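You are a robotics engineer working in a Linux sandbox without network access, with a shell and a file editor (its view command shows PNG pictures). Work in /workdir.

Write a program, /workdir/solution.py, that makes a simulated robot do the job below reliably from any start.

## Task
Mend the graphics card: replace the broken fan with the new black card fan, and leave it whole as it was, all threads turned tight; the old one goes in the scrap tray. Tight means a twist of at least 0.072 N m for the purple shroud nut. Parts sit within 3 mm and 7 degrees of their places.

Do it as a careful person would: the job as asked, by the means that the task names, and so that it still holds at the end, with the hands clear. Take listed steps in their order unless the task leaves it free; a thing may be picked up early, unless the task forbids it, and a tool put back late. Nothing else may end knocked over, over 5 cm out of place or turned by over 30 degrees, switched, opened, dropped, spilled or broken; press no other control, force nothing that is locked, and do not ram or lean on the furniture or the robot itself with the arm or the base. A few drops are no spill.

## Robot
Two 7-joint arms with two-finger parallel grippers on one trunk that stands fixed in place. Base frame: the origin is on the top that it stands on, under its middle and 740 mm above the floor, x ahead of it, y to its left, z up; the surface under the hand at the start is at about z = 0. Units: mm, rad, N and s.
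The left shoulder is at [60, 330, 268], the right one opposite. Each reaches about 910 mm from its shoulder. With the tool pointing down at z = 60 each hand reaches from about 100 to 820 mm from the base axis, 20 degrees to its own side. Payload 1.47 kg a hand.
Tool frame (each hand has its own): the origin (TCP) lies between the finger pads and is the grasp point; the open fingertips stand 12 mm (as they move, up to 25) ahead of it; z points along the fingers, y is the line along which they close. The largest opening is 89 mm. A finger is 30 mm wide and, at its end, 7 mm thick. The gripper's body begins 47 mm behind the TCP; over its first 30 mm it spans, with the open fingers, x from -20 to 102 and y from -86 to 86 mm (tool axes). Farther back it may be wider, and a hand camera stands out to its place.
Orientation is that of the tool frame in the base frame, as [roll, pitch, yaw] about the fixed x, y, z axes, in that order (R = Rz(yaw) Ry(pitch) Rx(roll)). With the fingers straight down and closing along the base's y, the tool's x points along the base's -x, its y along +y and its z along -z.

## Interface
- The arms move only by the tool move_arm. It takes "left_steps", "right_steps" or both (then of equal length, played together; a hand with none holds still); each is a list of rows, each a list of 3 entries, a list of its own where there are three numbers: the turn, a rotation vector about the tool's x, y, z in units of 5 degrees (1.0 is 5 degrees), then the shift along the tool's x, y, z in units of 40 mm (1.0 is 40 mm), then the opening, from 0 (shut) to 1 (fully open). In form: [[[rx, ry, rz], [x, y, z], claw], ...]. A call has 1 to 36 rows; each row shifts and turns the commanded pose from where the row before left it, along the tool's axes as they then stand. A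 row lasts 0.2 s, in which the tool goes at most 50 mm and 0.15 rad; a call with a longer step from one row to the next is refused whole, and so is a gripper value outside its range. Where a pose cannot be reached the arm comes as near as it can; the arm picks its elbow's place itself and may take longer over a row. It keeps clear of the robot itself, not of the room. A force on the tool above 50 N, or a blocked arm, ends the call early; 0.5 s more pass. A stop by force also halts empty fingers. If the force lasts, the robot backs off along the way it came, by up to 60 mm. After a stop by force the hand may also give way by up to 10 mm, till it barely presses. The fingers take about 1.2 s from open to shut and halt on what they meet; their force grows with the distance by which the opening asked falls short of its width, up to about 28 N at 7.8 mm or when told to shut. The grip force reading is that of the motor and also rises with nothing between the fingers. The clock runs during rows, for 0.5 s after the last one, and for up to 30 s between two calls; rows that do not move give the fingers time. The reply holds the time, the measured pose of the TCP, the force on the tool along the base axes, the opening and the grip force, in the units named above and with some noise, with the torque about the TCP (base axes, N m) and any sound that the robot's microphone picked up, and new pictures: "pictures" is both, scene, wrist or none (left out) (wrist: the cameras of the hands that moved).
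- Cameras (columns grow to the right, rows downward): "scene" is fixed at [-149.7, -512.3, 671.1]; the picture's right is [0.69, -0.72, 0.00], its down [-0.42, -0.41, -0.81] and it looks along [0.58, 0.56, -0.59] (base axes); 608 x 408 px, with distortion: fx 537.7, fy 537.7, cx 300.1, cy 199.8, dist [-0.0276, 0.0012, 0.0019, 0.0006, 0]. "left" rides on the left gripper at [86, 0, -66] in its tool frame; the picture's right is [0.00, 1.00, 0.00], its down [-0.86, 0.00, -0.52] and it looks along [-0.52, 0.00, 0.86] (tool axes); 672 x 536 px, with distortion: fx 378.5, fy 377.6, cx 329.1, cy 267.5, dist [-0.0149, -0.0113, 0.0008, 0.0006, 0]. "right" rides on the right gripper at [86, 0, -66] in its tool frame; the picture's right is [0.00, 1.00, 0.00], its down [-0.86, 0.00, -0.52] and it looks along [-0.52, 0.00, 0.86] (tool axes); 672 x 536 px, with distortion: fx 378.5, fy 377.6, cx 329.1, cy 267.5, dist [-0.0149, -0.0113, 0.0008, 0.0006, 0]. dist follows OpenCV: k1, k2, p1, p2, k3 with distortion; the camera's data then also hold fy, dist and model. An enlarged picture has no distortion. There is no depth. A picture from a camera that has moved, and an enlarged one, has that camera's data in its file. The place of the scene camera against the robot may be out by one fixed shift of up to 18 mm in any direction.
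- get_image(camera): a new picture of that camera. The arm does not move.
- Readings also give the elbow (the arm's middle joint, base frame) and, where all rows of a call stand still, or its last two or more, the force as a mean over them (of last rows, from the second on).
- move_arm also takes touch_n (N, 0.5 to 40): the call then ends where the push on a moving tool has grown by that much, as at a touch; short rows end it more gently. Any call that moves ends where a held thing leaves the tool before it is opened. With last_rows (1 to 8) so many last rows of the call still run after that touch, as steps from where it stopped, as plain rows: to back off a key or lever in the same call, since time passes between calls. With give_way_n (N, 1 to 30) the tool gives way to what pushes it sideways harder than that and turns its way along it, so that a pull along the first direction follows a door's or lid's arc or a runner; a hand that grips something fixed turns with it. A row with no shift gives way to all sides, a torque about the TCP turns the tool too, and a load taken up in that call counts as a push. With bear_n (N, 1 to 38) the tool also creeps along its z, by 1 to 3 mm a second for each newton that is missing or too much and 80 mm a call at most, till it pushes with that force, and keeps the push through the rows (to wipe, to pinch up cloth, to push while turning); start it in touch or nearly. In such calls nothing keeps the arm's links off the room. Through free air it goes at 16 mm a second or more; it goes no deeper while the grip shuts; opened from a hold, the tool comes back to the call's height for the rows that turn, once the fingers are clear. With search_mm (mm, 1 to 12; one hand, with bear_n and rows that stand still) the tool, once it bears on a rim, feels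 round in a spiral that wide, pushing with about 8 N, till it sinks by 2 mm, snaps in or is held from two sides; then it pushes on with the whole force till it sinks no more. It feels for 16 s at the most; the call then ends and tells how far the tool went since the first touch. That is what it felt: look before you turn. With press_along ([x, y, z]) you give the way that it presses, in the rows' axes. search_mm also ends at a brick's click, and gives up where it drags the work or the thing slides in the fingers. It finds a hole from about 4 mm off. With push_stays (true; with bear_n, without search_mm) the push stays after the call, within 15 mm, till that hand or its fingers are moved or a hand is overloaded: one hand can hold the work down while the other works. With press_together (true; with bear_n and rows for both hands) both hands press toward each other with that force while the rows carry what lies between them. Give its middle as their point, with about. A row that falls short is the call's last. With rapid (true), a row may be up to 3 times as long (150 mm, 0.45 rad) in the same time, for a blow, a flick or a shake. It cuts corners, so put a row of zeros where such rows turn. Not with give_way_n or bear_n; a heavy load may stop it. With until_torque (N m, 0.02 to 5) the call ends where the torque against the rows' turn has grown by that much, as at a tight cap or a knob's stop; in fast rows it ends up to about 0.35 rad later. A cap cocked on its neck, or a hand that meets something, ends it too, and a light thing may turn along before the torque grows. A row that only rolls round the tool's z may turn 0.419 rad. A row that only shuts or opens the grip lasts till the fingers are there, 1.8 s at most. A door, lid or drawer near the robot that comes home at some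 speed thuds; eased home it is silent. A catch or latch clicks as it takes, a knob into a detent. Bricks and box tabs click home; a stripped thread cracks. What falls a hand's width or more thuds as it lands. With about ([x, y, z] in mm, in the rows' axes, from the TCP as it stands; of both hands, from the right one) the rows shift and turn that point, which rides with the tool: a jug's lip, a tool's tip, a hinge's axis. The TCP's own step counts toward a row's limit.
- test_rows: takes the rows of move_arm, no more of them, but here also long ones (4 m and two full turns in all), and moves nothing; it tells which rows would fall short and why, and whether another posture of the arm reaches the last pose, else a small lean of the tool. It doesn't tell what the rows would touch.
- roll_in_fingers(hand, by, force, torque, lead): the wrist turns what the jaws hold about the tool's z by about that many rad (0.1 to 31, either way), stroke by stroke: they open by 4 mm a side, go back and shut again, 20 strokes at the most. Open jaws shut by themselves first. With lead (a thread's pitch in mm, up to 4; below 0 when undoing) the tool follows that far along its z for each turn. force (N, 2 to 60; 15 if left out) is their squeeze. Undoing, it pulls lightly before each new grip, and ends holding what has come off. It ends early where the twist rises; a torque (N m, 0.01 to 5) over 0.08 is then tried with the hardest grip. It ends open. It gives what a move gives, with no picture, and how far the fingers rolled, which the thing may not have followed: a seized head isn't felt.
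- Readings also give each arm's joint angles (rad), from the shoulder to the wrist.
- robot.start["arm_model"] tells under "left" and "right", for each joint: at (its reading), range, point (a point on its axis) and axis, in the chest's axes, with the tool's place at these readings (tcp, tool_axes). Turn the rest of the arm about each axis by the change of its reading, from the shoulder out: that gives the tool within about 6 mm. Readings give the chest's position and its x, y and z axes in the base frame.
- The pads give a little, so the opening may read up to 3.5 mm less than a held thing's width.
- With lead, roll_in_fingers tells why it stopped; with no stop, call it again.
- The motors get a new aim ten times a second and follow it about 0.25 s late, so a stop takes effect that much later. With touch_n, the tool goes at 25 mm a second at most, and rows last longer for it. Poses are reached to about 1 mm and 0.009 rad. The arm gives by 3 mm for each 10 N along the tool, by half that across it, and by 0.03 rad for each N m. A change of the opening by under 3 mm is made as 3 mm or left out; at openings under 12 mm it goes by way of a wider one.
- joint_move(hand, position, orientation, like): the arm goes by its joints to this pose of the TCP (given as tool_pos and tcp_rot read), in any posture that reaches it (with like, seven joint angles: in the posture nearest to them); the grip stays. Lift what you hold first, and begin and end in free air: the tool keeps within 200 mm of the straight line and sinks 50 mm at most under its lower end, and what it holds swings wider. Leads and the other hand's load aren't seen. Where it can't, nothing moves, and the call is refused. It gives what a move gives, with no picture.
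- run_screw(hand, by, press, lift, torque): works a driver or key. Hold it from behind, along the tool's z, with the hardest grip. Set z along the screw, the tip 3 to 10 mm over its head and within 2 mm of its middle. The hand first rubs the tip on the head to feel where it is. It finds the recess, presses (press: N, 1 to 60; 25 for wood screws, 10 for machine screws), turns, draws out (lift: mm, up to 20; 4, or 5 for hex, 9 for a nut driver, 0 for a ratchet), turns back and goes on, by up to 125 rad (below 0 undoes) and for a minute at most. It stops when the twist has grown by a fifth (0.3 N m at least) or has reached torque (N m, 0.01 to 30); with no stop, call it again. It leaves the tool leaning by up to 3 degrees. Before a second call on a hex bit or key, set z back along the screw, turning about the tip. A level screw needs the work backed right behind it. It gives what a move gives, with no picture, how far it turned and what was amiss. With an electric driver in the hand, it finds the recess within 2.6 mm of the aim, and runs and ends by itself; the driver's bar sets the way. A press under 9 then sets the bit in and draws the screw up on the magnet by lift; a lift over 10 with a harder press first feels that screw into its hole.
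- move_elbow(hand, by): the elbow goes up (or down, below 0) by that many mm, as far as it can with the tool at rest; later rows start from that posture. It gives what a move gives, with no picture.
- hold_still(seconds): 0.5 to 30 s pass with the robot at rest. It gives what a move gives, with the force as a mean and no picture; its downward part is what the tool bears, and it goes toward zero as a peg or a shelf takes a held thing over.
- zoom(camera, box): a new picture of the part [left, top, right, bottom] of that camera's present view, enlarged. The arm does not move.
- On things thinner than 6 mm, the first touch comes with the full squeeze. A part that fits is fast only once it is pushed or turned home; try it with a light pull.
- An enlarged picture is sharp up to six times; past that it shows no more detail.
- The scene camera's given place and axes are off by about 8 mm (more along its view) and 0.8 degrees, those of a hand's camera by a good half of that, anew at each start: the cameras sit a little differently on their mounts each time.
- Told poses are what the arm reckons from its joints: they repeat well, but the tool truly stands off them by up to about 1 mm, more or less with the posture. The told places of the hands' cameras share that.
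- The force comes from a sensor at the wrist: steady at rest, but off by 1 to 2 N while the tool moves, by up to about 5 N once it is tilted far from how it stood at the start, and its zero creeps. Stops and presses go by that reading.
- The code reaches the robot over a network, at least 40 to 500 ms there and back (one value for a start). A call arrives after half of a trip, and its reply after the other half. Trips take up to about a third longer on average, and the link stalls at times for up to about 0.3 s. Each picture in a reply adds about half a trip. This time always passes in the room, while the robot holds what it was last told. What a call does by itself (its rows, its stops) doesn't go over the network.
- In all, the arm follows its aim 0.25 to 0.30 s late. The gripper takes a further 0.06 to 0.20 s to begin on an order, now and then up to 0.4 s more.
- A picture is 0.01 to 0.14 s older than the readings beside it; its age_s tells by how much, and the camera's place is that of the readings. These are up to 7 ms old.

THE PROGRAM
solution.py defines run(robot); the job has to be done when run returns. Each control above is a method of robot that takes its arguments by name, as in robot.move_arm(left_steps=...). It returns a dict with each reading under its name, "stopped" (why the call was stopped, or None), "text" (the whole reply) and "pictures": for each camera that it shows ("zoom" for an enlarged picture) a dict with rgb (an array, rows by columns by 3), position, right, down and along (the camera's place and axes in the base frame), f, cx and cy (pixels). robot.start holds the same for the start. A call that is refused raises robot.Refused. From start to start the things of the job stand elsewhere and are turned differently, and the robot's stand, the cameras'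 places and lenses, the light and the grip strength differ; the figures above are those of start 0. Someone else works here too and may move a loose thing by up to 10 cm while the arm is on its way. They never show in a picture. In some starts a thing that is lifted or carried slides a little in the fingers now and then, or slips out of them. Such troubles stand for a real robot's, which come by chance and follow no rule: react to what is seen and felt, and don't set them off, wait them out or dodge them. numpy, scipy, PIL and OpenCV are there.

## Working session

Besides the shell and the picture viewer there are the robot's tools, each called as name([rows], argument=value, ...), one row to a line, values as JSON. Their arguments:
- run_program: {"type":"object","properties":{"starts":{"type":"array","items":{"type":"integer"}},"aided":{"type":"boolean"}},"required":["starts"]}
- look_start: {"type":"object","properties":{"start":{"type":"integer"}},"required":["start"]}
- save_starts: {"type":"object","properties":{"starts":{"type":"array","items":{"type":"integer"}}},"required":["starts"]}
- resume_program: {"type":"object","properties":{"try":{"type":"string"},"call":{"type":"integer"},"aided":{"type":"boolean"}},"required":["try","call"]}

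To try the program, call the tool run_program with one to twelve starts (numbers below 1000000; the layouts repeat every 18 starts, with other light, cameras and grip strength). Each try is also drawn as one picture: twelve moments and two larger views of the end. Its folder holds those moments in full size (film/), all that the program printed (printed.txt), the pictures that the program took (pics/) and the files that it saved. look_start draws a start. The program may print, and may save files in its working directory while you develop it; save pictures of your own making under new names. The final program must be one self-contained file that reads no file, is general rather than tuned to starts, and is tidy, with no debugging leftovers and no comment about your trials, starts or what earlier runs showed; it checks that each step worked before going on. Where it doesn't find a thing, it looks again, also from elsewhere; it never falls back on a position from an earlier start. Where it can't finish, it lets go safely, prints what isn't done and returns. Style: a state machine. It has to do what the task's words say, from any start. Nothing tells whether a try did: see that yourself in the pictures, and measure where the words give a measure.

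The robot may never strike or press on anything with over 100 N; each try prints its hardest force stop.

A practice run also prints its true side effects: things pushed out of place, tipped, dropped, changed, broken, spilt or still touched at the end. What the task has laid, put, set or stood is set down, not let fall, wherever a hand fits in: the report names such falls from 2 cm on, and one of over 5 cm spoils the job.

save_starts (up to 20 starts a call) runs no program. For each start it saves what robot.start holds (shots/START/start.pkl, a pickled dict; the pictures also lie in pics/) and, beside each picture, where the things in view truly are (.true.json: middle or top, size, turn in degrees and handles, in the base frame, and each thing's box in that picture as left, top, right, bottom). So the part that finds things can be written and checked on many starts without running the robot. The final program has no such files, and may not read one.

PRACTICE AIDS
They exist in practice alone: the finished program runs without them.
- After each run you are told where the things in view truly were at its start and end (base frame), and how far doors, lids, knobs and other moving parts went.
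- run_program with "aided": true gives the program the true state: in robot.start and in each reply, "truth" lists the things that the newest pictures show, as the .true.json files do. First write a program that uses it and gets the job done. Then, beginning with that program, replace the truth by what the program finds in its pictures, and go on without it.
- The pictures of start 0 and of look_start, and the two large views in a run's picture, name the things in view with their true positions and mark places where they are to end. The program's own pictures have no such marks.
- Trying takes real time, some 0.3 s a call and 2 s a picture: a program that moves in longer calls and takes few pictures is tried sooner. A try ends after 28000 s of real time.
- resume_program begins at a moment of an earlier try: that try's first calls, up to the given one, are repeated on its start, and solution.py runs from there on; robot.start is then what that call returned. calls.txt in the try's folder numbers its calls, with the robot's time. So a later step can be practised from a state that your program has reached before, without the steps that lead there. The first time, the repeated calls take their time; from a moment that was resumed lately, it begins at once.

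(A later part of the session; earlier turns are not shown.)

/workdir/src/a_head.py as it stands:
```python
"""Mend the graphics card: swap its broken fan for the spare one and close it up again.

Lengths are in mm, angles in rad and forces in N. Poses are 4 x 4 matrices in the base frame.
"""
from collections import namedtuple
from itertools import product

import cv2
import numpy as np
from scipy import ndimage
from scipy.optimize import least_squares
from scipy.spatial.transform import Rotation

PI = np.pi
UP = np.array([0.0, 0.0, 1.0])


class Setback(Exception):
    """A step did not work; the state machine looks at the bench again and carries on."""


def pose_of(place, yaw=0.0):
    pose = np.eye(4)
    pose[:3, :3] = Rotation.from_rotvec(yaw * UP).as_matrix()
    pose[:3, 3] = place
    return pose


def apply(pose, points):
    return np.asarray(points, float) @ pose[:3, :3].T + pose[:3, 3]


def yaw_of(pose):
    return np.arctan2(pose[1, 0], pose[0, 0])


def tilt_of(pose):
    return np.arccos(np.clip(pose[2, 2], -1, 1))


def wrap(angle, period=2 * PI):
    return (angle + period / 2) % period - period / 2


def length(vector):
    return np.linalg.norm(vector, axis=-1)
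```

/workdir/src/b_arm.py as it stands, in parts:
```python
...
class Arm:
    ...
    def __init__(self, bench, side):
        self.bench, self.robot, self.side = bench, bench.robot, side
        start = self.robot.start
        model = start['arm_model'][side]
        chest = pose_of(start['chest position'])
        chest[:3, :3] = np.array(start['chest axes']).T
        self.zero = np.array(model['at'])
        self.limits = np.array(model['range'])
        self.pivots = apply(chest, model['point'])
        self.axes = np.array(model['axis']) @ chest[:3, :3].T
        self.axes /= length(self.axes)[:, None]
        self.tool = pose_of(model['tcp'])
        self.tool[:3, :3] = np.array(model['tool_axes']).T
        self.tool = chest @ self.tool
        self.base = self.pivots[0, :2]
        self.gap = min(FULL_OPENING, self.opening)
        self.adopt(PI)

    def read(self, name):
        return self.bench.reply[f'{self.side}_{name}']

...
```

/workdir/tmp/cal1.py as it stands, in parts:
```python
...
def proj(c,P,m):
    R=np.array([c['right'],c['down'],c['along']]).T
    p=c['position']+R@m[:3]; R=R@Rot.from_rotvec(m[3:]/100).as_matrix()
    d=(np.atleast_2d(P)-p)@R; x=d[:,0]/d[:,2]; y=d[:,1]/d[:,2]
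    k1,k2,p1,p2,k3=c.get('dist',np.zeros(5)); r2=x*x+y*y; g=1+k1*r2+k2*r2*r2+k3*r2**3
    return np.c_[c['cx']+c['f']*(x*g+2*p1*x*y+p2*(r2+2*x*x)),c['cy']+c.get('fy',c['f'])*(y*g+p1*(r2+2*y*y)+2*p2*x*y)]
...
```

run_program(starts=[1,5,6,8,12,15,3,9], aided=true)

```text
start 1: the program ran to its end; ended at 36 s after 135 calls; force stops 0; side effects: none; picture: runs/013_start1/film.png
truly, at the start (base frame, mm): black card fan middle [230.0, -14.0, 36.0], turned -90.0 degrees; black card fan middle [178.0, -225.0, 6.0], turned 173.0 degrees; white fan shroud middle [230.0, -50.0, 45.0], turned -90.0 degrees; purple shroud nut middle [209.0, 26.0, 52.0], turned -90.0 degrees; purple shroud nut middle [251.0, 26.0, 52.0], turned -90.0 degrees; purple shroud nut middle [209.0, -126.0, 52.0], turned -90.0 degrees; purple shroud nut middle [251.0, -126.0, 52.0], turned -90.0 degrees; broken fan middle [230.0, -86.0, 36.0], turned -90.0 degrees; scrap tray top [215.0, 180.0, 4.0], turned -90.0 degrees; graphics card leaflet middle [482.0, 67.0, 133.0], turned -86.0 degrees; scrap tray middle [215.0, 180.0, 12.0], turned -90.0 degrees; twin fan card middle [230.0, -50.0, 34.0], turned -90.0 degrees; blue controller card middle [290.0, 413.0, 36.0], turned -90.0 degrees
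truly, at the end (base frame, mm): black card fan middle [230.0, -14.0, 36.0], turned -90.0 degrees; black card fan middle [178.0, -225.0, 6.0], turned 173.0 degrees; white fan shroud middle [230.0, -50.0, 45.0], turned -90.0 degrees; purple shroud nut middle [209.0, 26.0, 52.0], turned -90.0 degrees; purple shroud nut middle [251.0, 26.0, 52.0], turned -90.0 degrees; purple shroud nut middle [209.0, -126.0, 52.0], turned -90.0 degrees; purple shroud nut middle [251.0, -126.0, 52.0], turned -90.0 degrees; broken fan middle [230.0, -86.0, 36.0], turned -90.0 degrees; scrap tray top [215.0, 180.0, 4.0], turned -90.0 degrees; twin fan card middle [230.0, -50.0, 34.0], turned -90.0 degrees; graphics card leaflet middle [482.0, 67.0, 133.0], turned -86.0 degrees; scrap tray middle [215.0, 180.0, 12.0], turned -90.0 degrees
right fan r=158 131:....### -139:....### -49:###.... 41:###....
right nuts ######## ######## ######## ########
left fan r=568 -109:....... -19:....... 71:#...... 161:#......
left nuts ######## ######## ######## ########

start 5: the program ran to its end; ended at 32 s after 135 calls; force stops 0; side effects: none; picture: runs/013_start5/film.png
truly, at the start (base frame, mm): black card fan middle [230.0, -64.0, 36.0], turned -90.0 degrees; black card fan middle [178.0, -392.0, 6.0], turned -167.0 degrees; white fan shroud middle [230.0, -100.0, 45.0], turned -90.0 degrees; purple shroud nut middle [209.0, -24.0, 52.0], turned -90.0 degrees; purple shroud nut middle [251.0, -24.0, 52.0], turned -90.0 degrees; purple shroud nut middle [209.0, -176.0, 52.0], turned -90.0 degrees; purple shroud nut middle [251.0, -176.0, 52.0], turned -90.0 degrees; broken fan middle [230.0, -136.0, 36.0], turned -90.0 degrees; scrap tray top [215.0, 130.0, 4.0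], turned -90.0 degrees; graphics card leaflet middle [493.0, -184.0, 133.0], turned -91.0 degrees; twin fan card middle [230.0, -100.0, 34.0], turned -90.0 degrees; scrap tray middle [215.0, 130.0, 12.0], turned -90.0 degrees
truly, at the end (base frame, mm): black card fan middle [230.0, -64.0, 36.0], turned -90.0 degrees; black card fan middle [178.0, -392.0, 6.0], turned -167.0 degrees; white fan shroud middle [230.0, -100.0, 45.0], turned -90.0 degrees; purple shroud nut middle [209.0, -24.0, 52.0], turned -90.0 degrees; purple shroud nut middle [251.0, -24.0, 52.0], turned -90.0 degrees; purple shroud nut middle [209.0, -176.0, 52.0], turned -90.0 degrees; purple shroud nut middle [251.0, -176.0, 52.0], turned -90.0 degrees; broken fan middle [230.0, -136.0, 36.0], turned -90.0 degrees; scrap tray top [215.0, 130.0, 4.0], turned -90.0 degrees; twin fan card middle [230.0, -100.0, 34.0], turned -90.0 degrees; graphics card leaflet middle [493.0, -184.0, 133.0], turned -91.0 degrees; scrap tray middle [215.0, 130.0, 12.0], turned -90.0 degrees
right fan r=133 -139:....... -49:##..... 41:###.... 131:.....##
right nuts ######## ######## ######## ########
left fan r=732 -86:....... 4:....... 94:....... -176:.......
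left nuts ######## ######## ######## ########

start 6: the program ran to its end; ended at 47 s after 135 calls; force stops 0; side effects: none; picture: runs/013_start6/film.png
truly, at the start (base frame, mm): black card fan middle [180.0, -14.0, 36.0], turned -90.0 degrees; black card fan middle [162.0, -242.0, 6.0], turned 41.0 degrees; white fan shroud middle [180.0, -50.0, 45.0], turned -90.0 degrees; purple shroud nut middle [159.0, 26.0, 52.0], turned -90.0 degrees; purple shroud nut middle [201.0, 26.0, 52.0], turned -90.0 degrees; purple shroud nut middle [159.0, -126.0, 52.0], turned -90.0 degrees; purple shroud nut middle [201.0, -126.0, 52.0], turned -90.0 degrees; broken fan middle [180.0, -86.0, 36.0], turned -90.0 degrees; scrap tray top [165.0, 180.0, 4.0], turned -90.0 degrees; graphics card leaflet middle [402.0, -167.0, 133.0], turned -102.0 degrees; scrap tray middle [165.0, 180.0, 12.0], turned -90.0 degrees; blue controller card middle [240.0, 413.0, 36.0], turned -90.0 degrees; twin fan card middle [180.0, -50.0, 34.0], turned -90.0 degrees
truly, at the end (base frame, mm): black card fan middle [180.0, -14.0, 36.0], turned -90.0 degrees; black card fan middle [162.0, -242.0, 6.0], turned 41.0 degrees; white fan shroud middle [180.0, -50.0, 45.0], turned -90.0 degrees; purple shroud nut middle [159.0, 26.0, 52.0], turned -90.0 degrees; purple shroud nut middle [201.0, 26.0, 52.0], turned -90.0 degrees; purple shroud nut middle [159.0, -126.0, 52.0], turned -90.0 degrees; purple shroud nut middle [201.0, -126.0, 52.0], turned -90.0 degrees; broken fan middle [180.0, -86.0, 36.0], turned -90.0 degrees; scrap tray top [165.0, 180.0, 4.0], turned -90.0 degrees; twin fan card middle [180.0, -50.0, 34.0], turned -90.0 degrees; graphics card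 leaflet middle [402.0, -167.0, 133.0], turned -102.0 degrees; scrap tray middle [165.0, 180.0, 12.0], turned -90.0 degrees
right fan r=135 0:###.... 90:....... -180:....... -90:.......
right nuts ######## ######## ######## ########
left fan r=581 121:....... -149:....... -59:....... 31:.......
left nuts ######## ######## ######## ########

start 8: the program ran to its end; ended at 55 s after 135 calls; force stops 0; side effects: none; picture: runs/013_start8/film.png
truly, at the start (base frame, mm): black card fan middle [280.0, -14.0, 36.0], turned -90.0 degrees; white fan shroud middle [280.0, -50.0, 45.0], turned -90.0 degrees; purple shroud nut middle [259.0, 26.0, 52.0], turned -90.0 degrees; purple shroud nut middle [301.0, 26.0, 52.0], turned -90.0 degrees; purple shroud nut middle [259.0, -126.0, 52.0], turned -90.0 degrees; purple shroud nut middle [301.0, -126.0, 52.0], turned -90.0 degrees; broken fan middle [280.0, -86.0, 36.0], turned -90.0 degrees; scrap tray top [265.0, 180.0, 4.0], turned -90.0 degrees; graphics card leaflet middle [551.0, -103.0, 133.0], turned -95.0 degrees; twin fan card middle [280.0, -50.0, 34.0], turned -90.0 degrees; scrap tray middle [265.0, 180.0, 12.0], turned -90.0 degrees; blue controller card middle [340.0, 413.0, 36.0], turned -90.0 degrees; yellow backup module middle [230.0, 395.0, 20.0], turned -90.0 degrees
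truly, at the end (base frame, mm): black card fan middle [280.0, -14.0, 36.0], turned -90.0 degrees; black card fan middle [186.0, -227.0, 6.0], turned 136.0 degrees; white fan shroud middle [280.0, -50.0, 45.0], turned -90.0 degrees; purple shroud nut middle [259.0, 26.0, 52.0], turned -90.0 degrees; purple shroud nut middle [301.0, 26.0, 52.0], turned -90.0 degrees; purple shroud nut middle [259.0, -126.0, 52.0], turned -90.0 degrees; purple shroud nut middle [301.0, -126.0, 52.0], turned -90.0 degrees; broken fan middle [280.0, -86.0, 36.0], turned -90.0 degrees; scrap tray top [265.0, 180.0, 4.0], turned -90.0 degrees; twin fan card middle [280.0, -50.0, 34.0], turned -90.0 degrees; graphics card leaflet middle [551.0, -103.0, 133.0], turned -95.0 degrees; scrap tray middle [265.0, 180.0, 12.0], turned -90.0 degrees
right fan r=163 97:##...## -173:......# -83:##....# 7:###....
right nuts ######## ######## ######## ########
left fan r=571 -147:##..### -57:....... 33:##..... 123:##.....
left nuts ######## ######## ######## ########

start 12: the program ran to its end; ended at 51 s after 135 calls; force stops 0; side effects: none; picture: runs/013_start12/film.png
truly, at the start (base frame, mm): black card fan middle [280.0, -64.0, 36.0], turned -90.0 degrees; black card fan middle [102.0, -165.0, 6.0], turned -58.0 degrees; white fan shroud middle [280.0, -100.0, 45.0], turned -90.0 degrees; purple shroud nut middle [259.0, -24.0, 52.0], turned -90.0 degrees; purple shroud nut middle [301.0, -24.0, 52.0], turned -90.0 degrees; purple shroud nut middle [259.0, -176.0, 52.0], turned -90.0 degrees; purple shroud nut middle [301.0, -176.0, 52.0], turned -90.0 degrees; broken fan middle [280.0, -136.0, 36.0], turned -90.0 degrees; scrap tray top [265.0, 130.0,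 4.0], turned -90.0 degrees; graphics card leaflet middle [510.0, -64.0, 133.0], turned -79.0 degrees; twin fan card middle [280.0, -100.0, 34.0], turned -90.0 degrees; scrap tray middle [265.0, 130.0, 12.0], turned -90.0 degrees
truly, at the end (base frame, mm): black card fan middle [280.0, -64.0, 36.0], turned -90.0 degrees; black card fan middle [102.0, -165.0, 6.0], turned -58.0 degrees; white fan shroud middle [280.0, -100.0, 45.0], turned -90.0 degrees; purple shroud nut middle [259.0, -24.0, 52.0], turned -90.0 degrees; purple shroud nut middle [301.0, -24.0, 52.0], turned -90.0 degrees; purple shroud nut middle [259.0, -176.0, 52.0], turned -90.0 degrees; purple shroud nut middle [301.0, -176.0, 52.0], turned -90.0 degrees; broken fan middle [280.0, -136.0, 36.0], turned -90.0 degrees; scrap tray top [265.0, 130.0, 4.0], turned -90.0 degrees; graphics card leaflet middle [510.0, -64.0, 133.0], turned -79.0 degrees; twin fan card middle [280.0, -100.0, 34.0], turned -90.0 degrees; scrap tray middle [265.0, 130.0, 12.0], turned -90.0 degrees
right fan r=170 -134:....### -44:###.... 46:###.... 136:....###
right nuts ######## ######## ######## ########
left fan r=497 27:....... 117:###.... -153:###.... -63:......#
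left nuts ######## ######## ######## ########

start 15: the program ran to its end; ended at 38 s after 135 calls; force stops 0; side effects: none; picture: runs/013_start15/film.png
truly, at the start (base frame, mm): black card fan middle [230.0, -14.0, 36.0], turned -90.0 degrees; black card fan middle [30.0, -158.0, 6.0], turned -29.0 degrees; white fan shroud middle [230.0, -50.0, 45.0], turned -90.0 degrees; purple shroud nut middle [209.0, 26.0, 52.0], turned -90.0 degrees; purple shroud nut middle [251.0, 26.0, 52.0], turned -90.0 degrees; purple shroud nut middle [209.0, -126.0, 52.0], turned -90.0 degrees; purple shroud nut middle [251.0, -126.0, 52.0], turned -90.0 degrees; broken fan middle [230.0, -86.0, 36.0], turned -90.0 degrees; scrap tray top [215.0, 180.0, 4.0], turned -90.0 degrees; graphics card leaflet middle [444.0, -185.0, 133.0], turned -82.0 degrees; twin fan card middle [230.0, -50.0, 34.0], turned -90.0 degrees; scrap tray middle [215.0, 180.0, 12.0], turned -90.0 degrees; blue controller card middle [290.0, 413.0, 36.0], turned -90.0 degrees
truly, at the end (base frame, mm): black card fan middle [230.0, -14.0, 36.0], turned -90.0 degrees; black card fan middle [30.0, -158.0, 6.0], turned -29.0 degrees; white fan shroud middle [230.0, -50.0, 45.0], turned -90.0 degrees; purple shroud nut middle [209.0, 26.0, 52.0], turned -90.0 degrees; purple shroud nut middle [251.0, 26.0, 52.0], turned -90.0 degrees; purple shroud nut middle [209.0, -126.0, 52.0], turned -90.0 degrees; purple shroud nut middle [251.0, -126.0, 52.0], turned -90.0 degrees; broken fan middle [230.0, -86.0, 36.0], turned -90.0 degrees; scrap tray top [215.0, 180.0, 4.0], turned -90.0 degrees; twin fan card middle [230.0, -50.0, 34.0], turned -90.0 degrees; graphics card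 leaflet middle [444.0, -185.0, 133.0], turned -82.0 degrees; scrap tray middle [215.0, 180.0, 12.0], turned -90.0 degrees
right fan r=175 -129:....### -39:###.... 51:###.... 141:....###
right nuts ######## ######## ######## ########
left fan r=489 65:....##. 155:###.... -115:.##.... -25:.....##
left nuts ######## ######## ######## ########

start 3: the program ran to its end; ended at 66 s after 135 calls; force stops 0; side effects: none; picture: runs/013_start3/film.png
truly, at the start (base frame, mm): black card fan middle [180.0, -14.0, 36.0], turned -90.0 degrees; black card fan middle [293.0, 58.0, 6.0], turned -49.0 degrees; white fan shroud middle [180.0, -50.0, 45.0], turned -90.0 degrees; purple shroud nut middle [159.0, 26.0, 52.0], turned -90.0 degrees; purple shroud nut middle [201.0, 26.0, 52.0], turned -90.0 degrees; purple shroud nut middle [159.0, -126.0, 52.0], turned -90.0 degrees; purple shroud nut middle [201.0, -126.0, 52.0], turned -90.0 degrees; broken fan middle [180.0, -86.0, 36.0], turned -90.0 degrees; scrap tray top [165.0, 180.0, 4.0], turned -90.0 degrees; graphics card leaflet middle [450.0, 9.0, 133.0], turned -88.0 degrees; scrap tray middle [165.0, 180.0, 12.0], turned -90.0 degrees; twin fan card middle [180.0, -50.0, 34.0], turned -90.0 degrees; blue controller card middle [240.0, 413.0, 36.0], turned -90.0 degrees
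truly, at the end (base frame, mm): black card fan middle [180.0, -14.0, 36.0], turned -90.0 degrees; black card fan middle [293.0, 58.0, 6.0], turned -49.0 degrees; white fan shroud middle [180.0, -50.0, 45.0], turned -90.0 degrees; purple shroud nut middle [159.0, 26.0, 52.0], turned -90.0 degrees; purple shroud nut middle [201.0, 26.0, 52.0], turned -90.0 degrees; purple shroud nut middle [159.0, -126.0, 52.0], turned -90.0 degrees; purple shroud nut middle [201.0, -126.0, 52.0], turned -90.0 degrees; broken fan middle [180.0, -86.0, 36.0], turned -90.0 degrees; scrap tray top [165.0, 180.0, 4.0], turned -90.0 degrees; twin fan card middle [180.0, -50.0, 34.0], turned -90.0 degrees; graphics card leaflet middle [450.0, 9.0, 133.0], turned -88.0 degrees; scrap tray middle [165.0, 180.0, 12.0], turned -90.0 degrees
right fan r=453 -108:####### -18:####### 72:####### 162:#######
right nuts ######## ######## ######## ########
left fan r=358 0:####### 90:####### -180:####### -90:#######
left nuts ######## ######## ######## ########

start 9: the program ran to its end; ended at 41 s after 135 calls; force stops 0; side effects: none; picture: runs/013_start9/film.png
truly, at the start (base frame, mm): black card fan middle [280.0, -114.0, 36.0], turned -90.0 degrees; black card fan middle [273.0, -372.0, 6.0], turned 116.0 degrees; white fan shroud middle [280.0, -150.0, 45.0], turned -90.0 degrees; purple shroud nut middle [259.0, -74.0, 52.0], turned -90.0 degrees; purple shroud nut middle [301.0, -74.0, 52.0], turned -90.0 degrees; purple shroud nut middle [259.0, -226.0, 52.0], turned -90.0 degrees; purple shroud nut middle [301.0, -226.0, 52.0], turned -90.0 degrees; broken fan middle [280.0, -186.0, 36.0], turned -90.0 degrees; scrap tray top [265.0, 80.0, 4.0], turned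 -90.0 degrees; graphics card leaflet middle [507.0, -213.0, 133.0], turned -87.0 degrees; twin fan card middle [280.0, -150.0, 34.0], turned -90.0 degrees; scrap tray middle [265.0, 80.0, 12.0], turned -90.0 degrees
truly, at the end (base frame, mm): black card fan middle [280.0, -114.0, 36.0], turned -90.0 degrees; black card fan middle [273.0, -372.0, 6.0], turned 116.0 degrees; white fan shroud middle [280.0, -150.0, 45.0], turned -90.0 degrees; purple shroud nut middle [259.0, -74.0, 52.0], turned -90.0 degrees; purple shroud nut middle [301.0, -74.0, 52.0], turned -90.0 degrees; purple shroud nut middle [259.0, -226.0, 52.0], turned -90.0 degrees; purple shroud nut middle [301.0, -226.0, 52.0], turned -90.0 degrees; broken fan middle [280.0, -186.0, 36.0], turned -90.0 degrees; scrap tray top [265.0, 80.0, 4.0], turned -90.0 degrees; graphics card leaflet middle [507.0, -213.0, 133.0], turned -87.0 degrees; twin fan card middle [280.0, -150.0, 34.0], turned -90.0 degrees; scrap tray middle [265.0, 80.0, 12.0], turned -90.0 degrees
right fan r=217 127:.###### -143:...#### -53:######. 37:#####..
right nuts ######## ######## ######## ########
left fan r=734 -171:###.... -81:....... 9:....### 99:.......
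left nuts ######## ######## ######## ########
```

```bash
cd /workdir; python3 -c "
import pickle,numpy as np,cv2
from PIL import Image
exec(open('src/a_head.py').read())
exec(open('tmp/cal1.py').read().split('for s in (1,')[0])
ims=[]
for n,side in ((0,'right'),(0,'left'),(13,'right'),(15,'left'),(9,'left'),(14,'right')):
    s=pickle.load(open(f'shots/{n}/start.pkl','rb')); c=s['pictures']['scene']
    T=pose_of(s[side+'_tool_pos']); T[:3,:3]=Rotation.from_euler('xyz',s[side+'_tcp_rot']).as_matrix()
    u=proj(c,apply(T,[30,0,-70]),np.zeros(6))[0]; k=3
    M=np.array([[k,0,300-k*u[0]],[0,k,300-k*u[1]]]); im=cv2.warpAffine(c['rgb'],M,(600,600),flags=cv2.INTER_CUBIC)
    B=np.array(list(product((-20,102),(-86,86),(-47,-77)))); U=proj(c,apply(T,B),np.zeros(6))@M[:,:2].T+M[:,2]
    for i in range(8):
        for j in range(i):
            if (B[i]!=B[j]).sum()==1: cv2.line(im,tuple(map(int,U[i])),tuple(map(int,U[j])),(255,255,0),1)
    ims.append(im)
Image.fromarray(np.vstack([np.hstack(ims[:3]),np.hstack(ims[3:])])).save('tmp/a.png')
"
```

```text
(no output)
```

View /workdir/tmp/a.png

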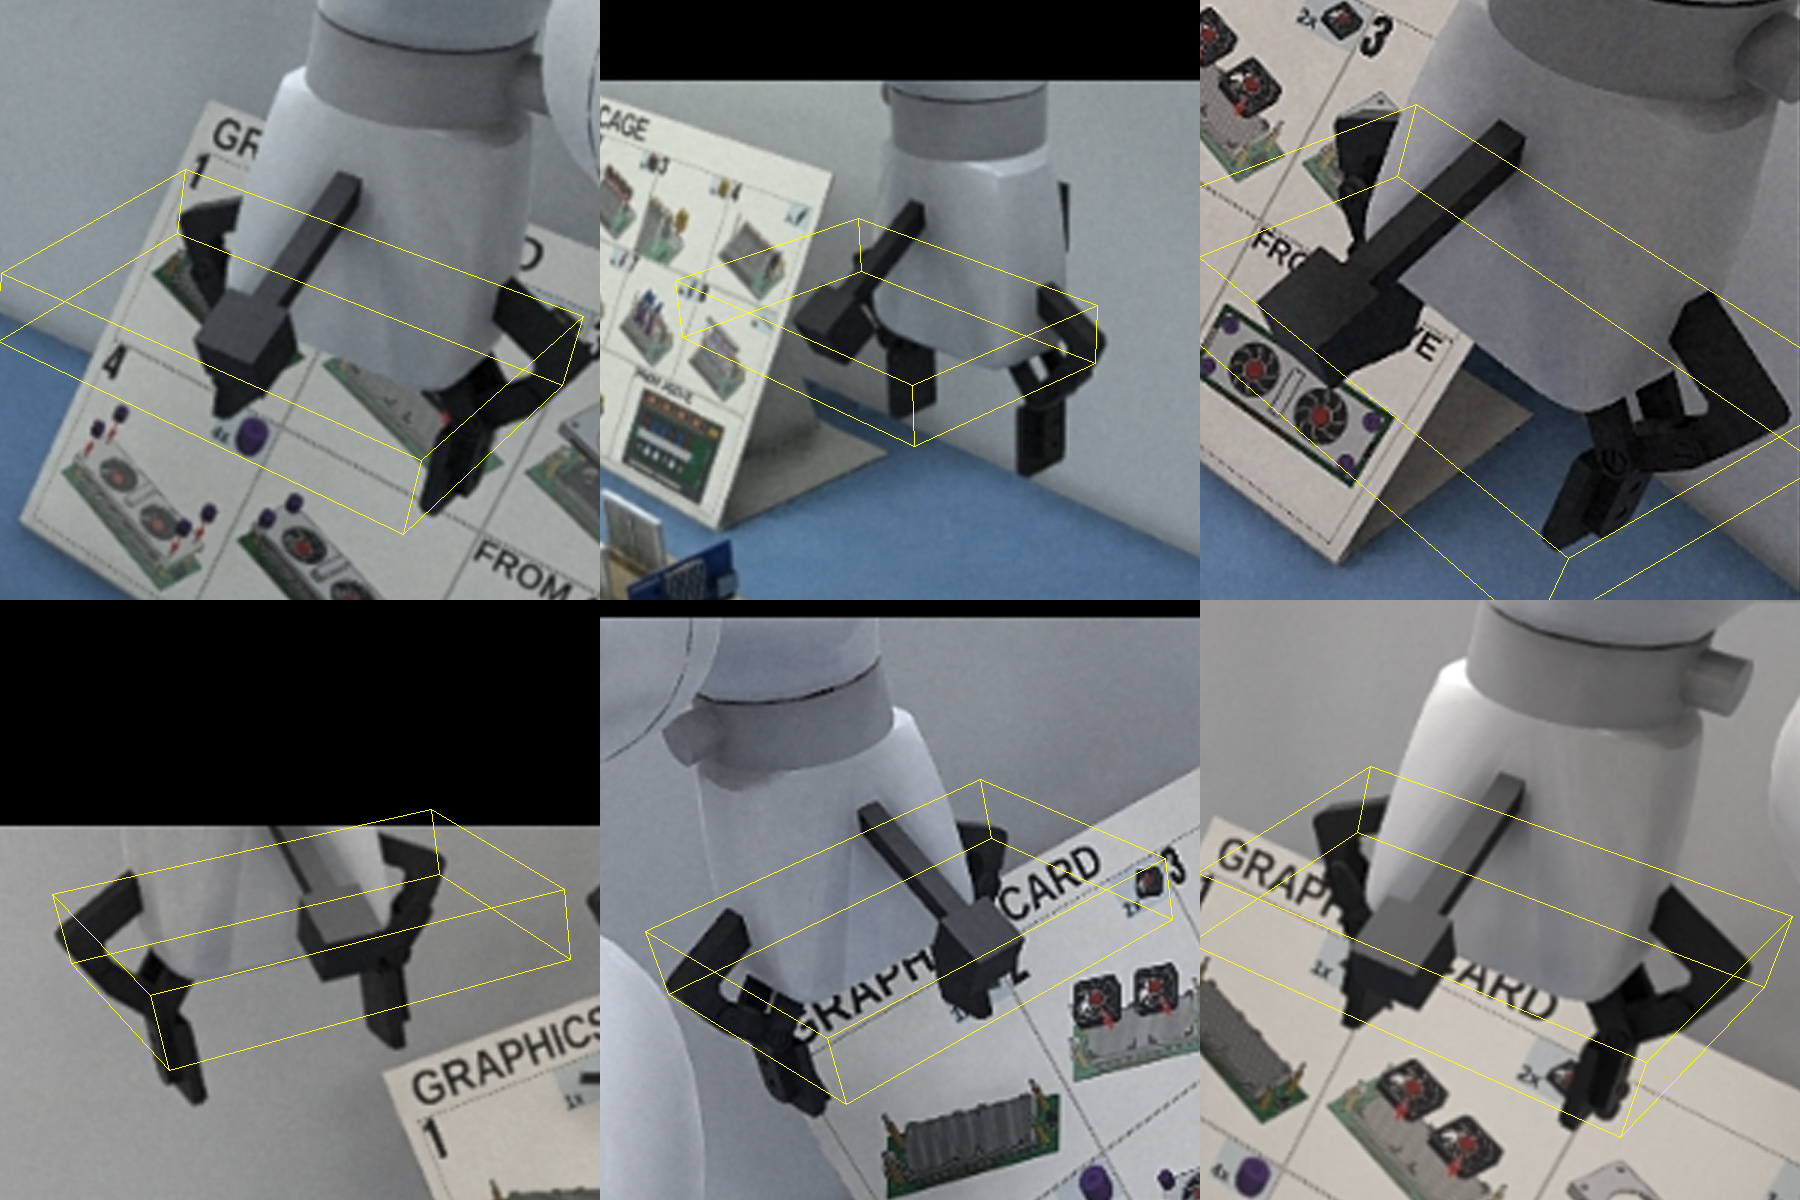

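```bash
cd /workdir; cat > tmp/col.py <<'EOF'
exec(open('tmp/cal1.py').read().split('for s in (1,')[0])
np.set_printoptions(precision=2,suppress=True,linewidth=200)
for s in (1,3,4,5,7,8,9,12,15,16,17):
    C,things,data=pickle.load(open(f'runs/012_start{s}/data.pkl','rb'))
    c=data[0][3]; tab=np.median(c['rgb'][:330].reshape(-1,3),0)
    c2=[d for d in data if d[0]=='cal'][0][3]
    def at(c,P):
        u=proj(c,C*[1,1,0]+P,np.zeros(6))[0].astype(int); return np.median(c['rgb'][u[1]-1:u[1]+2,u[0]-1:u[0]+2].reshape(-1,3),0)
    w=(at(c2,[0,69,45])+at(c2,[0,-69,45]))/2; tab2=np.median(c2['rgb'][:80].reshape(-1,3),0)
    print(s,'table',tab,tab2,'white',w,'t/w',tab/w/(tab/w)[1],'hub',at(c2,[0,36,42])/w,'old',at(c2,[0,-36,42])/w,'tan',at(c2,[-48,80,10])/w)
EOF
python3 tmp/col.py
```

```text
1 table [110. 124. 139.] [101. 117. 136.] white [138.  129.5 122. ] t/w [0.83 1.   1.19] hub [0.76 0.29 0.27] old [0.59 0.53 0.44] tan [1.23 1.08 0.8 ]
3 table [109. 143. 178.] [116. 157. 203.] white [207.  218.5 227. ] t/w [0.8 1.  1.2] hub [0.86 0.31 0.29] old [0.66 0.56 0.43] tan [0.98 0.87 0.67]
4 table [106. 132. 163.] [102. 131. 166.] white [165.5 165.5 171. ] t/w [0.8 1.  1.2] hub [0.89 0.32 0.28] old [0.72 0.6  0.46] tan [1.02 0.92 0.71]
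5 table [111. 142. 178.] [ 99. 131. 170.] white [171.  177.5 186.5] t/w [0.81 1.   1.19] hub [0.84 0.3  0.27] old [0.7  0.6  0.46] tan [1.05 0.94 0.71]
7 table [ 90. 106. 126.] [ 84. 102. 126.] white [117.  113.5 112. ] t/w [0.82 1.   1.2 ] hub [0.59 0.23 0.21] old [0.62 0.55 0.45] tan [1.25 1.1  0.83]
8 table [ 94. 116. 137.] [ 84. 108. 135.] white [135.  138.5 142. ] t/w [0.83 1.   1.15] hub [0.86 0.3  0.26] old [0.69 0.58 0.44] tan [1.14 1.01 0.76]
9 table [ 85. 111. 148.] [ 82. 112. 152.] white [140.  146.5 160. ] t/w [0.8  1.   1.22] hub [0.87 0.31 0.28] old [0.73 0.61 0.47] tan [1.02 0.9  0.69]
12 table [ 93. 127. 164.] [ 90. 127. 169.] white [130.5 143.5 155. ] t/w [0.81 1.   1.2 ] hub [0.73 0.34 0.32] old [0.6  0.53 0.45] tan [1.33 1.17 0.91]
15 table [105. 127. 156.] [ 90. 114. 144.] white [151.  148.5 152.5] t/w [0.81 1.   1.2 ] hub [0.81 0.28 0.26] old [0.67 0.57 0.43] tan [0.97 0.85 0.65]
16 table [103. 125. 152.] [ 98. 123. 154.] white [165.5 164.  165. ] t/w [0.82 1.   1.21] hub [0.83 0.29 0.26] old [0.69 0.6  0.45] tan [1.05 0.93 0.7 ]
17 table [122. 157. 197.] [115. 154. 198.] white [187.  195.  206.5] t/w [0.81 1.   1.18] hub [0.86 0.31 0.29] old [0.7  0.59 0.45] tan [1.02 0.92 0.72]
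```

```bash
cd /workdir; cat > src/c_see.py <<'EOF'
# ---------------------------------------------------------------- pictures

TABLE_COLOUR = np.array([0.81, 1.0, 1.19])


def purple(rgb):
    return (np.minimum(rgb[..., 0], rgb[..., 2]) - rgb[..., 1]) / (rgb.mean(-1) + 0.1)


def red(rgb):
    return (rgb[..., 0] - rgb[..., 1:].max(-1)) / (rgb.mean(-1) + 0.2)


def warm(rgb):
    return (rgb[..., 0] - rgb[..., 2]) / (rgb[..., 0] + rgb[..., 2] + 0.1)


def pale(rgb):
    return np.log(rgb.min(-1) + 0.15)


def dark(rgb):
    return -pale(rgb)


class View:
    """A white-balanced picture with its camera's pose and lens."""

    def __init__(self, picture, mount, gains):
        self.told = pose_of(picture['position'])
        self.told[:3, :3] = np.array([picture['right'], picture['down'], picture['along']]).T
        self.pose = self.told @ mount
        self.eye = self.pose[:3, 3]
        self.focal = np.array([picture['f'], picture.get('fy', picture['f'])])
        self.middle = np.array([picture['cx'], picture['cy']])
        self.lens = np.array(picture.get('dist', np.zeros(5)), float)
        self.rgb = cv2.GaussianBlur((picture['rgb'] * gains).astype(np.float32), (0, 0), 0.8)
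        self.size = np.array(self.rgb.shape[1::-1])

    def project(self, points):
        seen = (np.asarray(points, float) - self.eye) @ self.pose[:3, :3]
        x, y = np.moveaxis(np.clip(seen[..., :2] / np.maximum(seen[..., 2:], 1e-3), -1.25, 1.25), -1, 0)
        k1, k2, p1, p2, k3 = self.lens
        square = x * x + y * y
        bulge = 1 + square * (k1 + square * (k2 + square * k3))
        return self.middle + self.focal * np.stack([x * bulge + 2 * p1 * x * y + p2 * (square + 2 * x * x),
                                                    y * bulge + 2 * p2 * x * y + p1 * (square + 2 * y * y)], -1)

    def locate(self, pixels, height):
        """The points at a height that the pixels show."""
        flat = (np.asarray(pixels, float).reshape(-1, 1, 2) - self.middle) / self.focal
        flat = cv2.undistortPoints(flat, np.eye(3), self.lens)[:, 0]
        rays = np.c_[flat, np.ones(len(flat))] @ self.pose[:3, :3].T
        return self.eye + rays * ((height - self.eye[2]) / rays[:, 2])[:, None]

    def shows(self, pixels, margin=0):
        return ((pixels >= margin) & (pixels <= self.size - 1 - margin)).all(-1)

    def colours(self, pixels):
        return cv2.remap(self.rgb, pixels.astype(np.float32), None, cv2.INTER_LINEAR, borderMode=cv2.BORDER_REPLICATE)


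# ---------------------------------------------------------------- outlines, and fitting them to pictures

Shape = namedtuple('Shape', 'edges tint contrast')
Fit = namedtuple('Fit', 'pose support')


def circle(x, y, radius, count=32):
    """Points and outward normals of a disc's edge, or of a hole's for a radius below zero."""
    angles = np.arange(count) * 2 * PI / count
    ways = np.c_[np.cos(angles), np.sin(angles)]
    return [x, y] + abs(radius) * ways, np.sign(radius) * ways


def oblong(half_x, half_y, corner, step=3.0):
    points, normals = [], []
    for normal, out, along in (([1, 0], half_x, half_y), ([0, 1], half_y, half_x)):
        for sign, run in product((1, -1), np.linspace(corner - along, along - corner, int(2 * along / step))):
            points.append(sign * out * np.array(normal) + run * np.array(normal[::-1]))
            normals.append(sign * np.array(normal))
    return np.array(points), np.array(normals, float)


def rim(outline, top, foot, eye):
    """Silhouette of an upright wall: its foot where the wall faces the eye, else its top edge."""
    points, normals = outline
    heights = np.where(((eye[:2] - points) * normals).sum(1) > 0, foot, top)
    normals = np.c_[normals, np.zeros(len(points))]
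    return np.stack([np.c_[points, heights], normals, np.cross(UP, normals)], 1)[np.isfinite(heights)]


def post(x, y, radius, top, foot, eye, count=8):
    """The two side lines of an upright cylinder."""
    toward = eye[:2] - [x, y]
    if length(toward) < 0.2 * (eye[2] - top):
        return np.zeros((0, 3, 3))
    lines = []
    for sign, height in product((1, -1), np.linspace(foot, top, count)):
        angle = np.arctan2(toward[1], toward[0]) + sign * np.arccos(radius / length(toward))
        normal = np.array([np.cos(angle), np.sin(angle), 0.0])
        lines.append([[x, y, height] + radius * normal, normal, UP])
    return np.array(lines)


def nudged(pose, change):
    step = pose_of(change[:3])
    step[:3, :3] = Rotation.from_rotvec(change[3:]).as_matrix()
    return pose @ step


def find_edges(view, shape, pose, reach):
    """How far out the picture's edges lie from the shape's, and how that changes with the pose."""
    points, normals, tangents = np.moveaxis(shape.edges(apply(np.linalg.inv(pose), view.eye)), 1, 0)

    def pixels(shift=0.0):
        return view.project(apply(pose, points + shift))

    here = pixels()
    across = (pixels(0.1 * tangents) - here)[:, ::-1] * [1, -1]
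    across *= np.sign((across * (pixels(0.1 * normals) - here)).sum(1))[:, None] / (length(across)[:, None] + 1e-9)
    scale = view.focal[0] / ((apply(pose, points) - view.eye) @ view.pose[:3, 2])
    width = max(0.25, reach / 8, 1.5 / scale.mean())
    offsets = np.linspace(-reach, reach, 33)
    ahead, behind = (shape.tint(view.colours(here[:, None] + (scale[:, None] * across)[:, None] * (offsets + side)[:, None]))
                     for side in (width, -width))
    drop = ndimage.gaussian_filter1d(behind - ahead, 1.0, axis=1, mode='nearest')
    rows, best = np.arange(len(points)), (drop * np.exp(-0.5 * (offsets / reach) ** 2)).argmax(1)
    near = abs(offsets - offsets[best][:, None]) < 1.6 * width
    peak = np.maximum(drop - 0.6 * drop[rows, best][:, None], 0) * near + 1e-9 * near
    found = (drop[rows, best] > shape.contrast) & (best % 32 > 0)
    moves = list(np.eye(3)) + [np.cross(axis, points) for axis in np.eye(3)]
    slopes = np.stack([((pixels(1e-3 * move) - here) * across).sum(1) * 1e3 / scale for move in moves], 1)
    shown = view.shows(here, 2)
    return np.where(found, peak @ offsets / peak.sum(1), np.inf)[shown], slopes[shown]


def fit(views, shape, pose, freedom, reach=3.0):
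    """Fit a shape's outline to the views. Freedom is how far the pose may be out along its own six axes."""
    prior, moved = 1 / np.maximum(freedom, 1e-6) ** 2, np.zeros(6)
    for reach in np.geomspace(reach, 0.8, 5):
        misses, slopes = map(np.concatenate, zip(*(find_edges(view, shape, pose, reach) for view in views)))
        found, count = np.isfinite(misses), len(misses)
        misses, slopes, change = misses[found], slopes[found], np.zeros(6)
        for spread in np.geomspace(reach, reach / 4, 8):
            weights = 4.0 / (1 + ((misses - slopes @ change) / spread) ** 2) ** 2
            change = np.linalg.solve(slopes.T * weights @ slopes + np.diag(prior), slopes.T * weights @ misses - prior * moved)
        pose, moved = nudged(pose, change), moved + change
    return Fit(pose, (abs(misses - slopes @ change) < 0.35).sum() / max(count, 10))


EOF
cat > src/d_parts.py <<'EOF'
# ---------------------------------------------------------------- the parts
# A loose part's frame lies in the middle of its top face; the card's lies on the table under its middle.

STUDS = [(-21.0, -76.0), (21.0, -76.0), (21.0, 76.0), (-21.0, 76.0)]
SEAT_Y = 36.0
FAN_TOP, PLATE_TOP, STUD_TOP, NUT_TOP = 42.0, 45.0, 54.0, 58.0
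FAN_MARKS = list(product((-20.0, 20.0), repeat=2))
HUB_DEPTH = 0.8


def nut_edges(eye):
    return np.concatenate([rim(circle(0, 0, 7.8), 0, -13, eye), post(0, 0, 7.8, 0, -13, eye, 4)])


def shroud_edges(eye):
    holes = [rim(circle(0, y, -23.0), 0, -3, eye) for y in (-SEAT_Y, SEAT_Y)]
    return np.concatenate(holes + [rim(oblong(29, 84, 2), 0, np.nan, eye)])


def hub_edges(eye):
    return rim(circle(0, 0, 8.0), -HUB_DEPTH, -HUB_DEPTH, eye)


def mark_edges(eye):
    return np.concatenate([rim(circle(x, y, -1.5, 12), 0, 0, eye) for x, y in FAN_MARKS])


def standoff_edges(eye):
    return np.concatenate([post(x, y, 3.7, FAN_TOP - 1, 22, eye, 12) for x, y in STUDS])


def stud_edges(eye):
    return np.concatenate([post(0, 0, 2.0, -1.5, -7.5, eye), rim(circle(0, 0, 2.0, 16), -0.8, np.nan, eye)])


NUT = Shape(nut_edges, purple, 0.08)
SHROUD = Shape(shroud_edges, pale, 0.12)
HUB = Shape(hub_edges, red, 0.15)
MARKS = Shape(mark_edges, pale, 0.1)
STANDOFFS = Shape(standoff_edges, warm, 0.1)
STUD = Shape(stud_edges, dark, 0.1)


EOF
cat > tmp/lib.py <<'EOF'
import pickle,json,glob,sys
from PIL import Image
for f in ('a_head','b_arm','c_see','d_parts'): exec(open(f'/workdir/src/{f}.py').read())
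np.set_printoptions(precision=2,suppress=True,linewidth=200)
def load(p):
    d=json.load(open(p+'.json')); d['rgb']=np.array(Image.open(p+'.png').convert('RGB')); return d
def draw(view,items,k=1,crop=None):
    im=np.clip(view.rgb*150,0,255).astype(np.uint8); im=cv2.resize(im,None,fx=k,fy=k,interpolation=cv2.INTER_CUBIC)
    for shape,pose in items:
        for u in view.project(apply(pose,shape.edges(apply(np.linalg.inv(pose),view.eye))[:,0])):
            cv2.circle(im,tuple(int(round(a)) for a in (u+.5)*k-.5),1,(0,255,0),-1)
    return im
def sheet(ims,cols,out='/workdir/tmp/a.png',scale=1):
    h=max(i.shape[0] for i in ims); w=max(i.shape[1] for i in ims)
    W=np.zeros((h*-(-len(ims)//cols),w*cols,3),np.uint8)
    for k,i in enumerate(ims): W[k//cols*h:k//cols*h+i.shape[0],k%cols*w:k%cols*w+i.shape[1]]=i
    if scale!=1: W=cv2.resize(W,None,fx=scale,fy=scale,interpolation=cv2.INTER_AREA)
    Image.fromarray(W).save(out)
EOF
cat runs/010_start0/pics/338_zoom.json; echo; cat runs/010_start0/pics/337_right.json; echo
cat > tmp/t1.py <<'EOF'
exec(open('tmp/lib.py').read())
# shroud + hub fits in the calibration views, nominal camera
for s in (1,7):
    C,things,data=pickle.load(open(f'runs/012_start{s}/data.pkl','rb'))
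    gains=TABLE_COLOUR/np.median(data[0][3]['rgb'][:330].reshape(-1,3),0)
    ims=[]
    for d in data:
        if d[0]!='cal': continue
        v=View(d[3],np.eye(4),gains)
        f=fit([v],SHROUD,pose_of([C[0],C[1],45]),np.array([8,8,8,.03,.03,.03]),10)
        e=apply(np.linalg.inv(f.pose),v.eye)
        m,_=find_edges(v,SHROUD,f.pose,.8)
        h=fit([v],HUB,f.pose@pose_of([0,36,-3]),np.array([2,2,0,0,0,0]))
        mh,_=find_edges(v,HUB,h.pose,.8)
        med=lambda a: np.median(a[np.isfinite(a)]).round(2)
        print(s,f.pose[:3,3]-[C[0],C[1],45],Rotation.from_matrix(f.pose[:3,:3]).as_rotvec()*100,round(f.support,2),med(m[:32]),med(m[32:64]),med(m[64:]),'hub',(np.linalg.inv(f.pose)@h.pose)[:3,3],med(mh))
        ims.append(draw(v,[(SHROUD,f.pose),(HUB,h.pose)]))
sheet(ims[:6],3)
EOF
python3 tmp/t1.py
```

```text
{"position": [245.1, -99.7, 186.9], "right": [-0.0001, 1.0, 0.0019], "down": [0.8563, -0.001, 0.5164], "along": [0.5164, 0.0017, -0.8563], "f": 1256.2, "cx": 801.7, "cy": 227.2, "age_s": 0.093}
{"position": [245.2, -99.6, 186.9], "right": [0.0, 1.0, 0.0019], "down": [0.8563, -0.001, 0.5164], "along": [0.5164, 0.0016, -0.8563], "f": 378.5, "cx": 329.1, "cy": 267.5, "fy": 377.6, "dist": [-0.0149, -0.0113, 0.0008, 0.0006, 0], "model": "radial", "age_s": 0.083}
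1 [ 5.89  6.31 -3.56] [ 0.65 -1.85 -0.08] 0.78 -0.14 -0.07 -0.03 hub [-0.73 35.96 -3.  ] 0.29
1 [ 5.26  6.07 -3.78] [ 0.74 -2.33 -0.13] 0.75 -0.15 -0.06 -0.0 hub [-0.61 35.56 -3.  ] 0.29
1 [ 1.39  8.41 -3.18] [ 1.08 -1.26 -0.29] 0.84 -0.15 -0.11 -0.02 hub [-0.49 34.99 -3.  ] 0.3
1 [ 7.86  0.75 -3.14] [-0.39 -1.96  0.01] 0.83 -0.14 -0.05 -0.01 hub [-0.25 36.47 -3.  ] 0.32
1 [ 5.45 -4.5  -1.28] [-1.12 -0.26  0.17] 0.81 0.01 0.0 0.02 hub [ 0.05 36.48 -3.  ] 0.26
1 [ 0.53 -7.11 -3.01] [-0.98  0.97 -0.08] 0.78 -0.18 -0.13 -0.02 hub [ 0.5  36.57 -3.  ] 0.31
1 [ 2.65  6.09 -3.45] [ 0.28  0.03 -0.24] 0.63 -0.05 0.07 0.08 hub [ 0.19 35.97 -3.  ] 0.38
7 [-1.07 -8.27  3.25] [-0.83  0.46 -0.61] 0.73 -0.21 -0.07 -0.03 hub [-0.8  35.68 -3.  ] 0.29
7 [-1.   -7.92  3.19] [-0.82 -0.22 -0.58] 0.69 -0.19 -0.01 -0.01 hub [-0.62 35.9  -3.  ] 0.31
7 [ 3.7  -7.29  3.26] [-0.79 -0.68 -0.5 ] 0.78 -0.27 -0.03 -0.03 hub [-0.74 35.26 -3.  ] 0.33
7 [-6.51 -4.92  3.17] [-0.07 -0.02 -0.5 ] 0.75 -0.17 -0.08 -0.02 hub [-0.43 36.35 -3.  ] 0.34
7 [-7.82  1.54  4.83] [ 1.67  0.79 -0.54] 0.82 -0.16 -0.1 0.02 hub [-0.14 36.55 -3.  ] 0.29
7 [-5.28  6.24  3.6 ] [ 1.12  0.91 -0.35] 0.78 -0.16 -0.21 -0.01 hub [ 0.77 35.93 -3.  ] 0.31
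7 [ 0.45 -8.2   5.71] [-0.77  0.2   0.07] 0.61 -0.16 0.03 0.03 hub [ 0.22 36.14 -3.  ] 0.41
```

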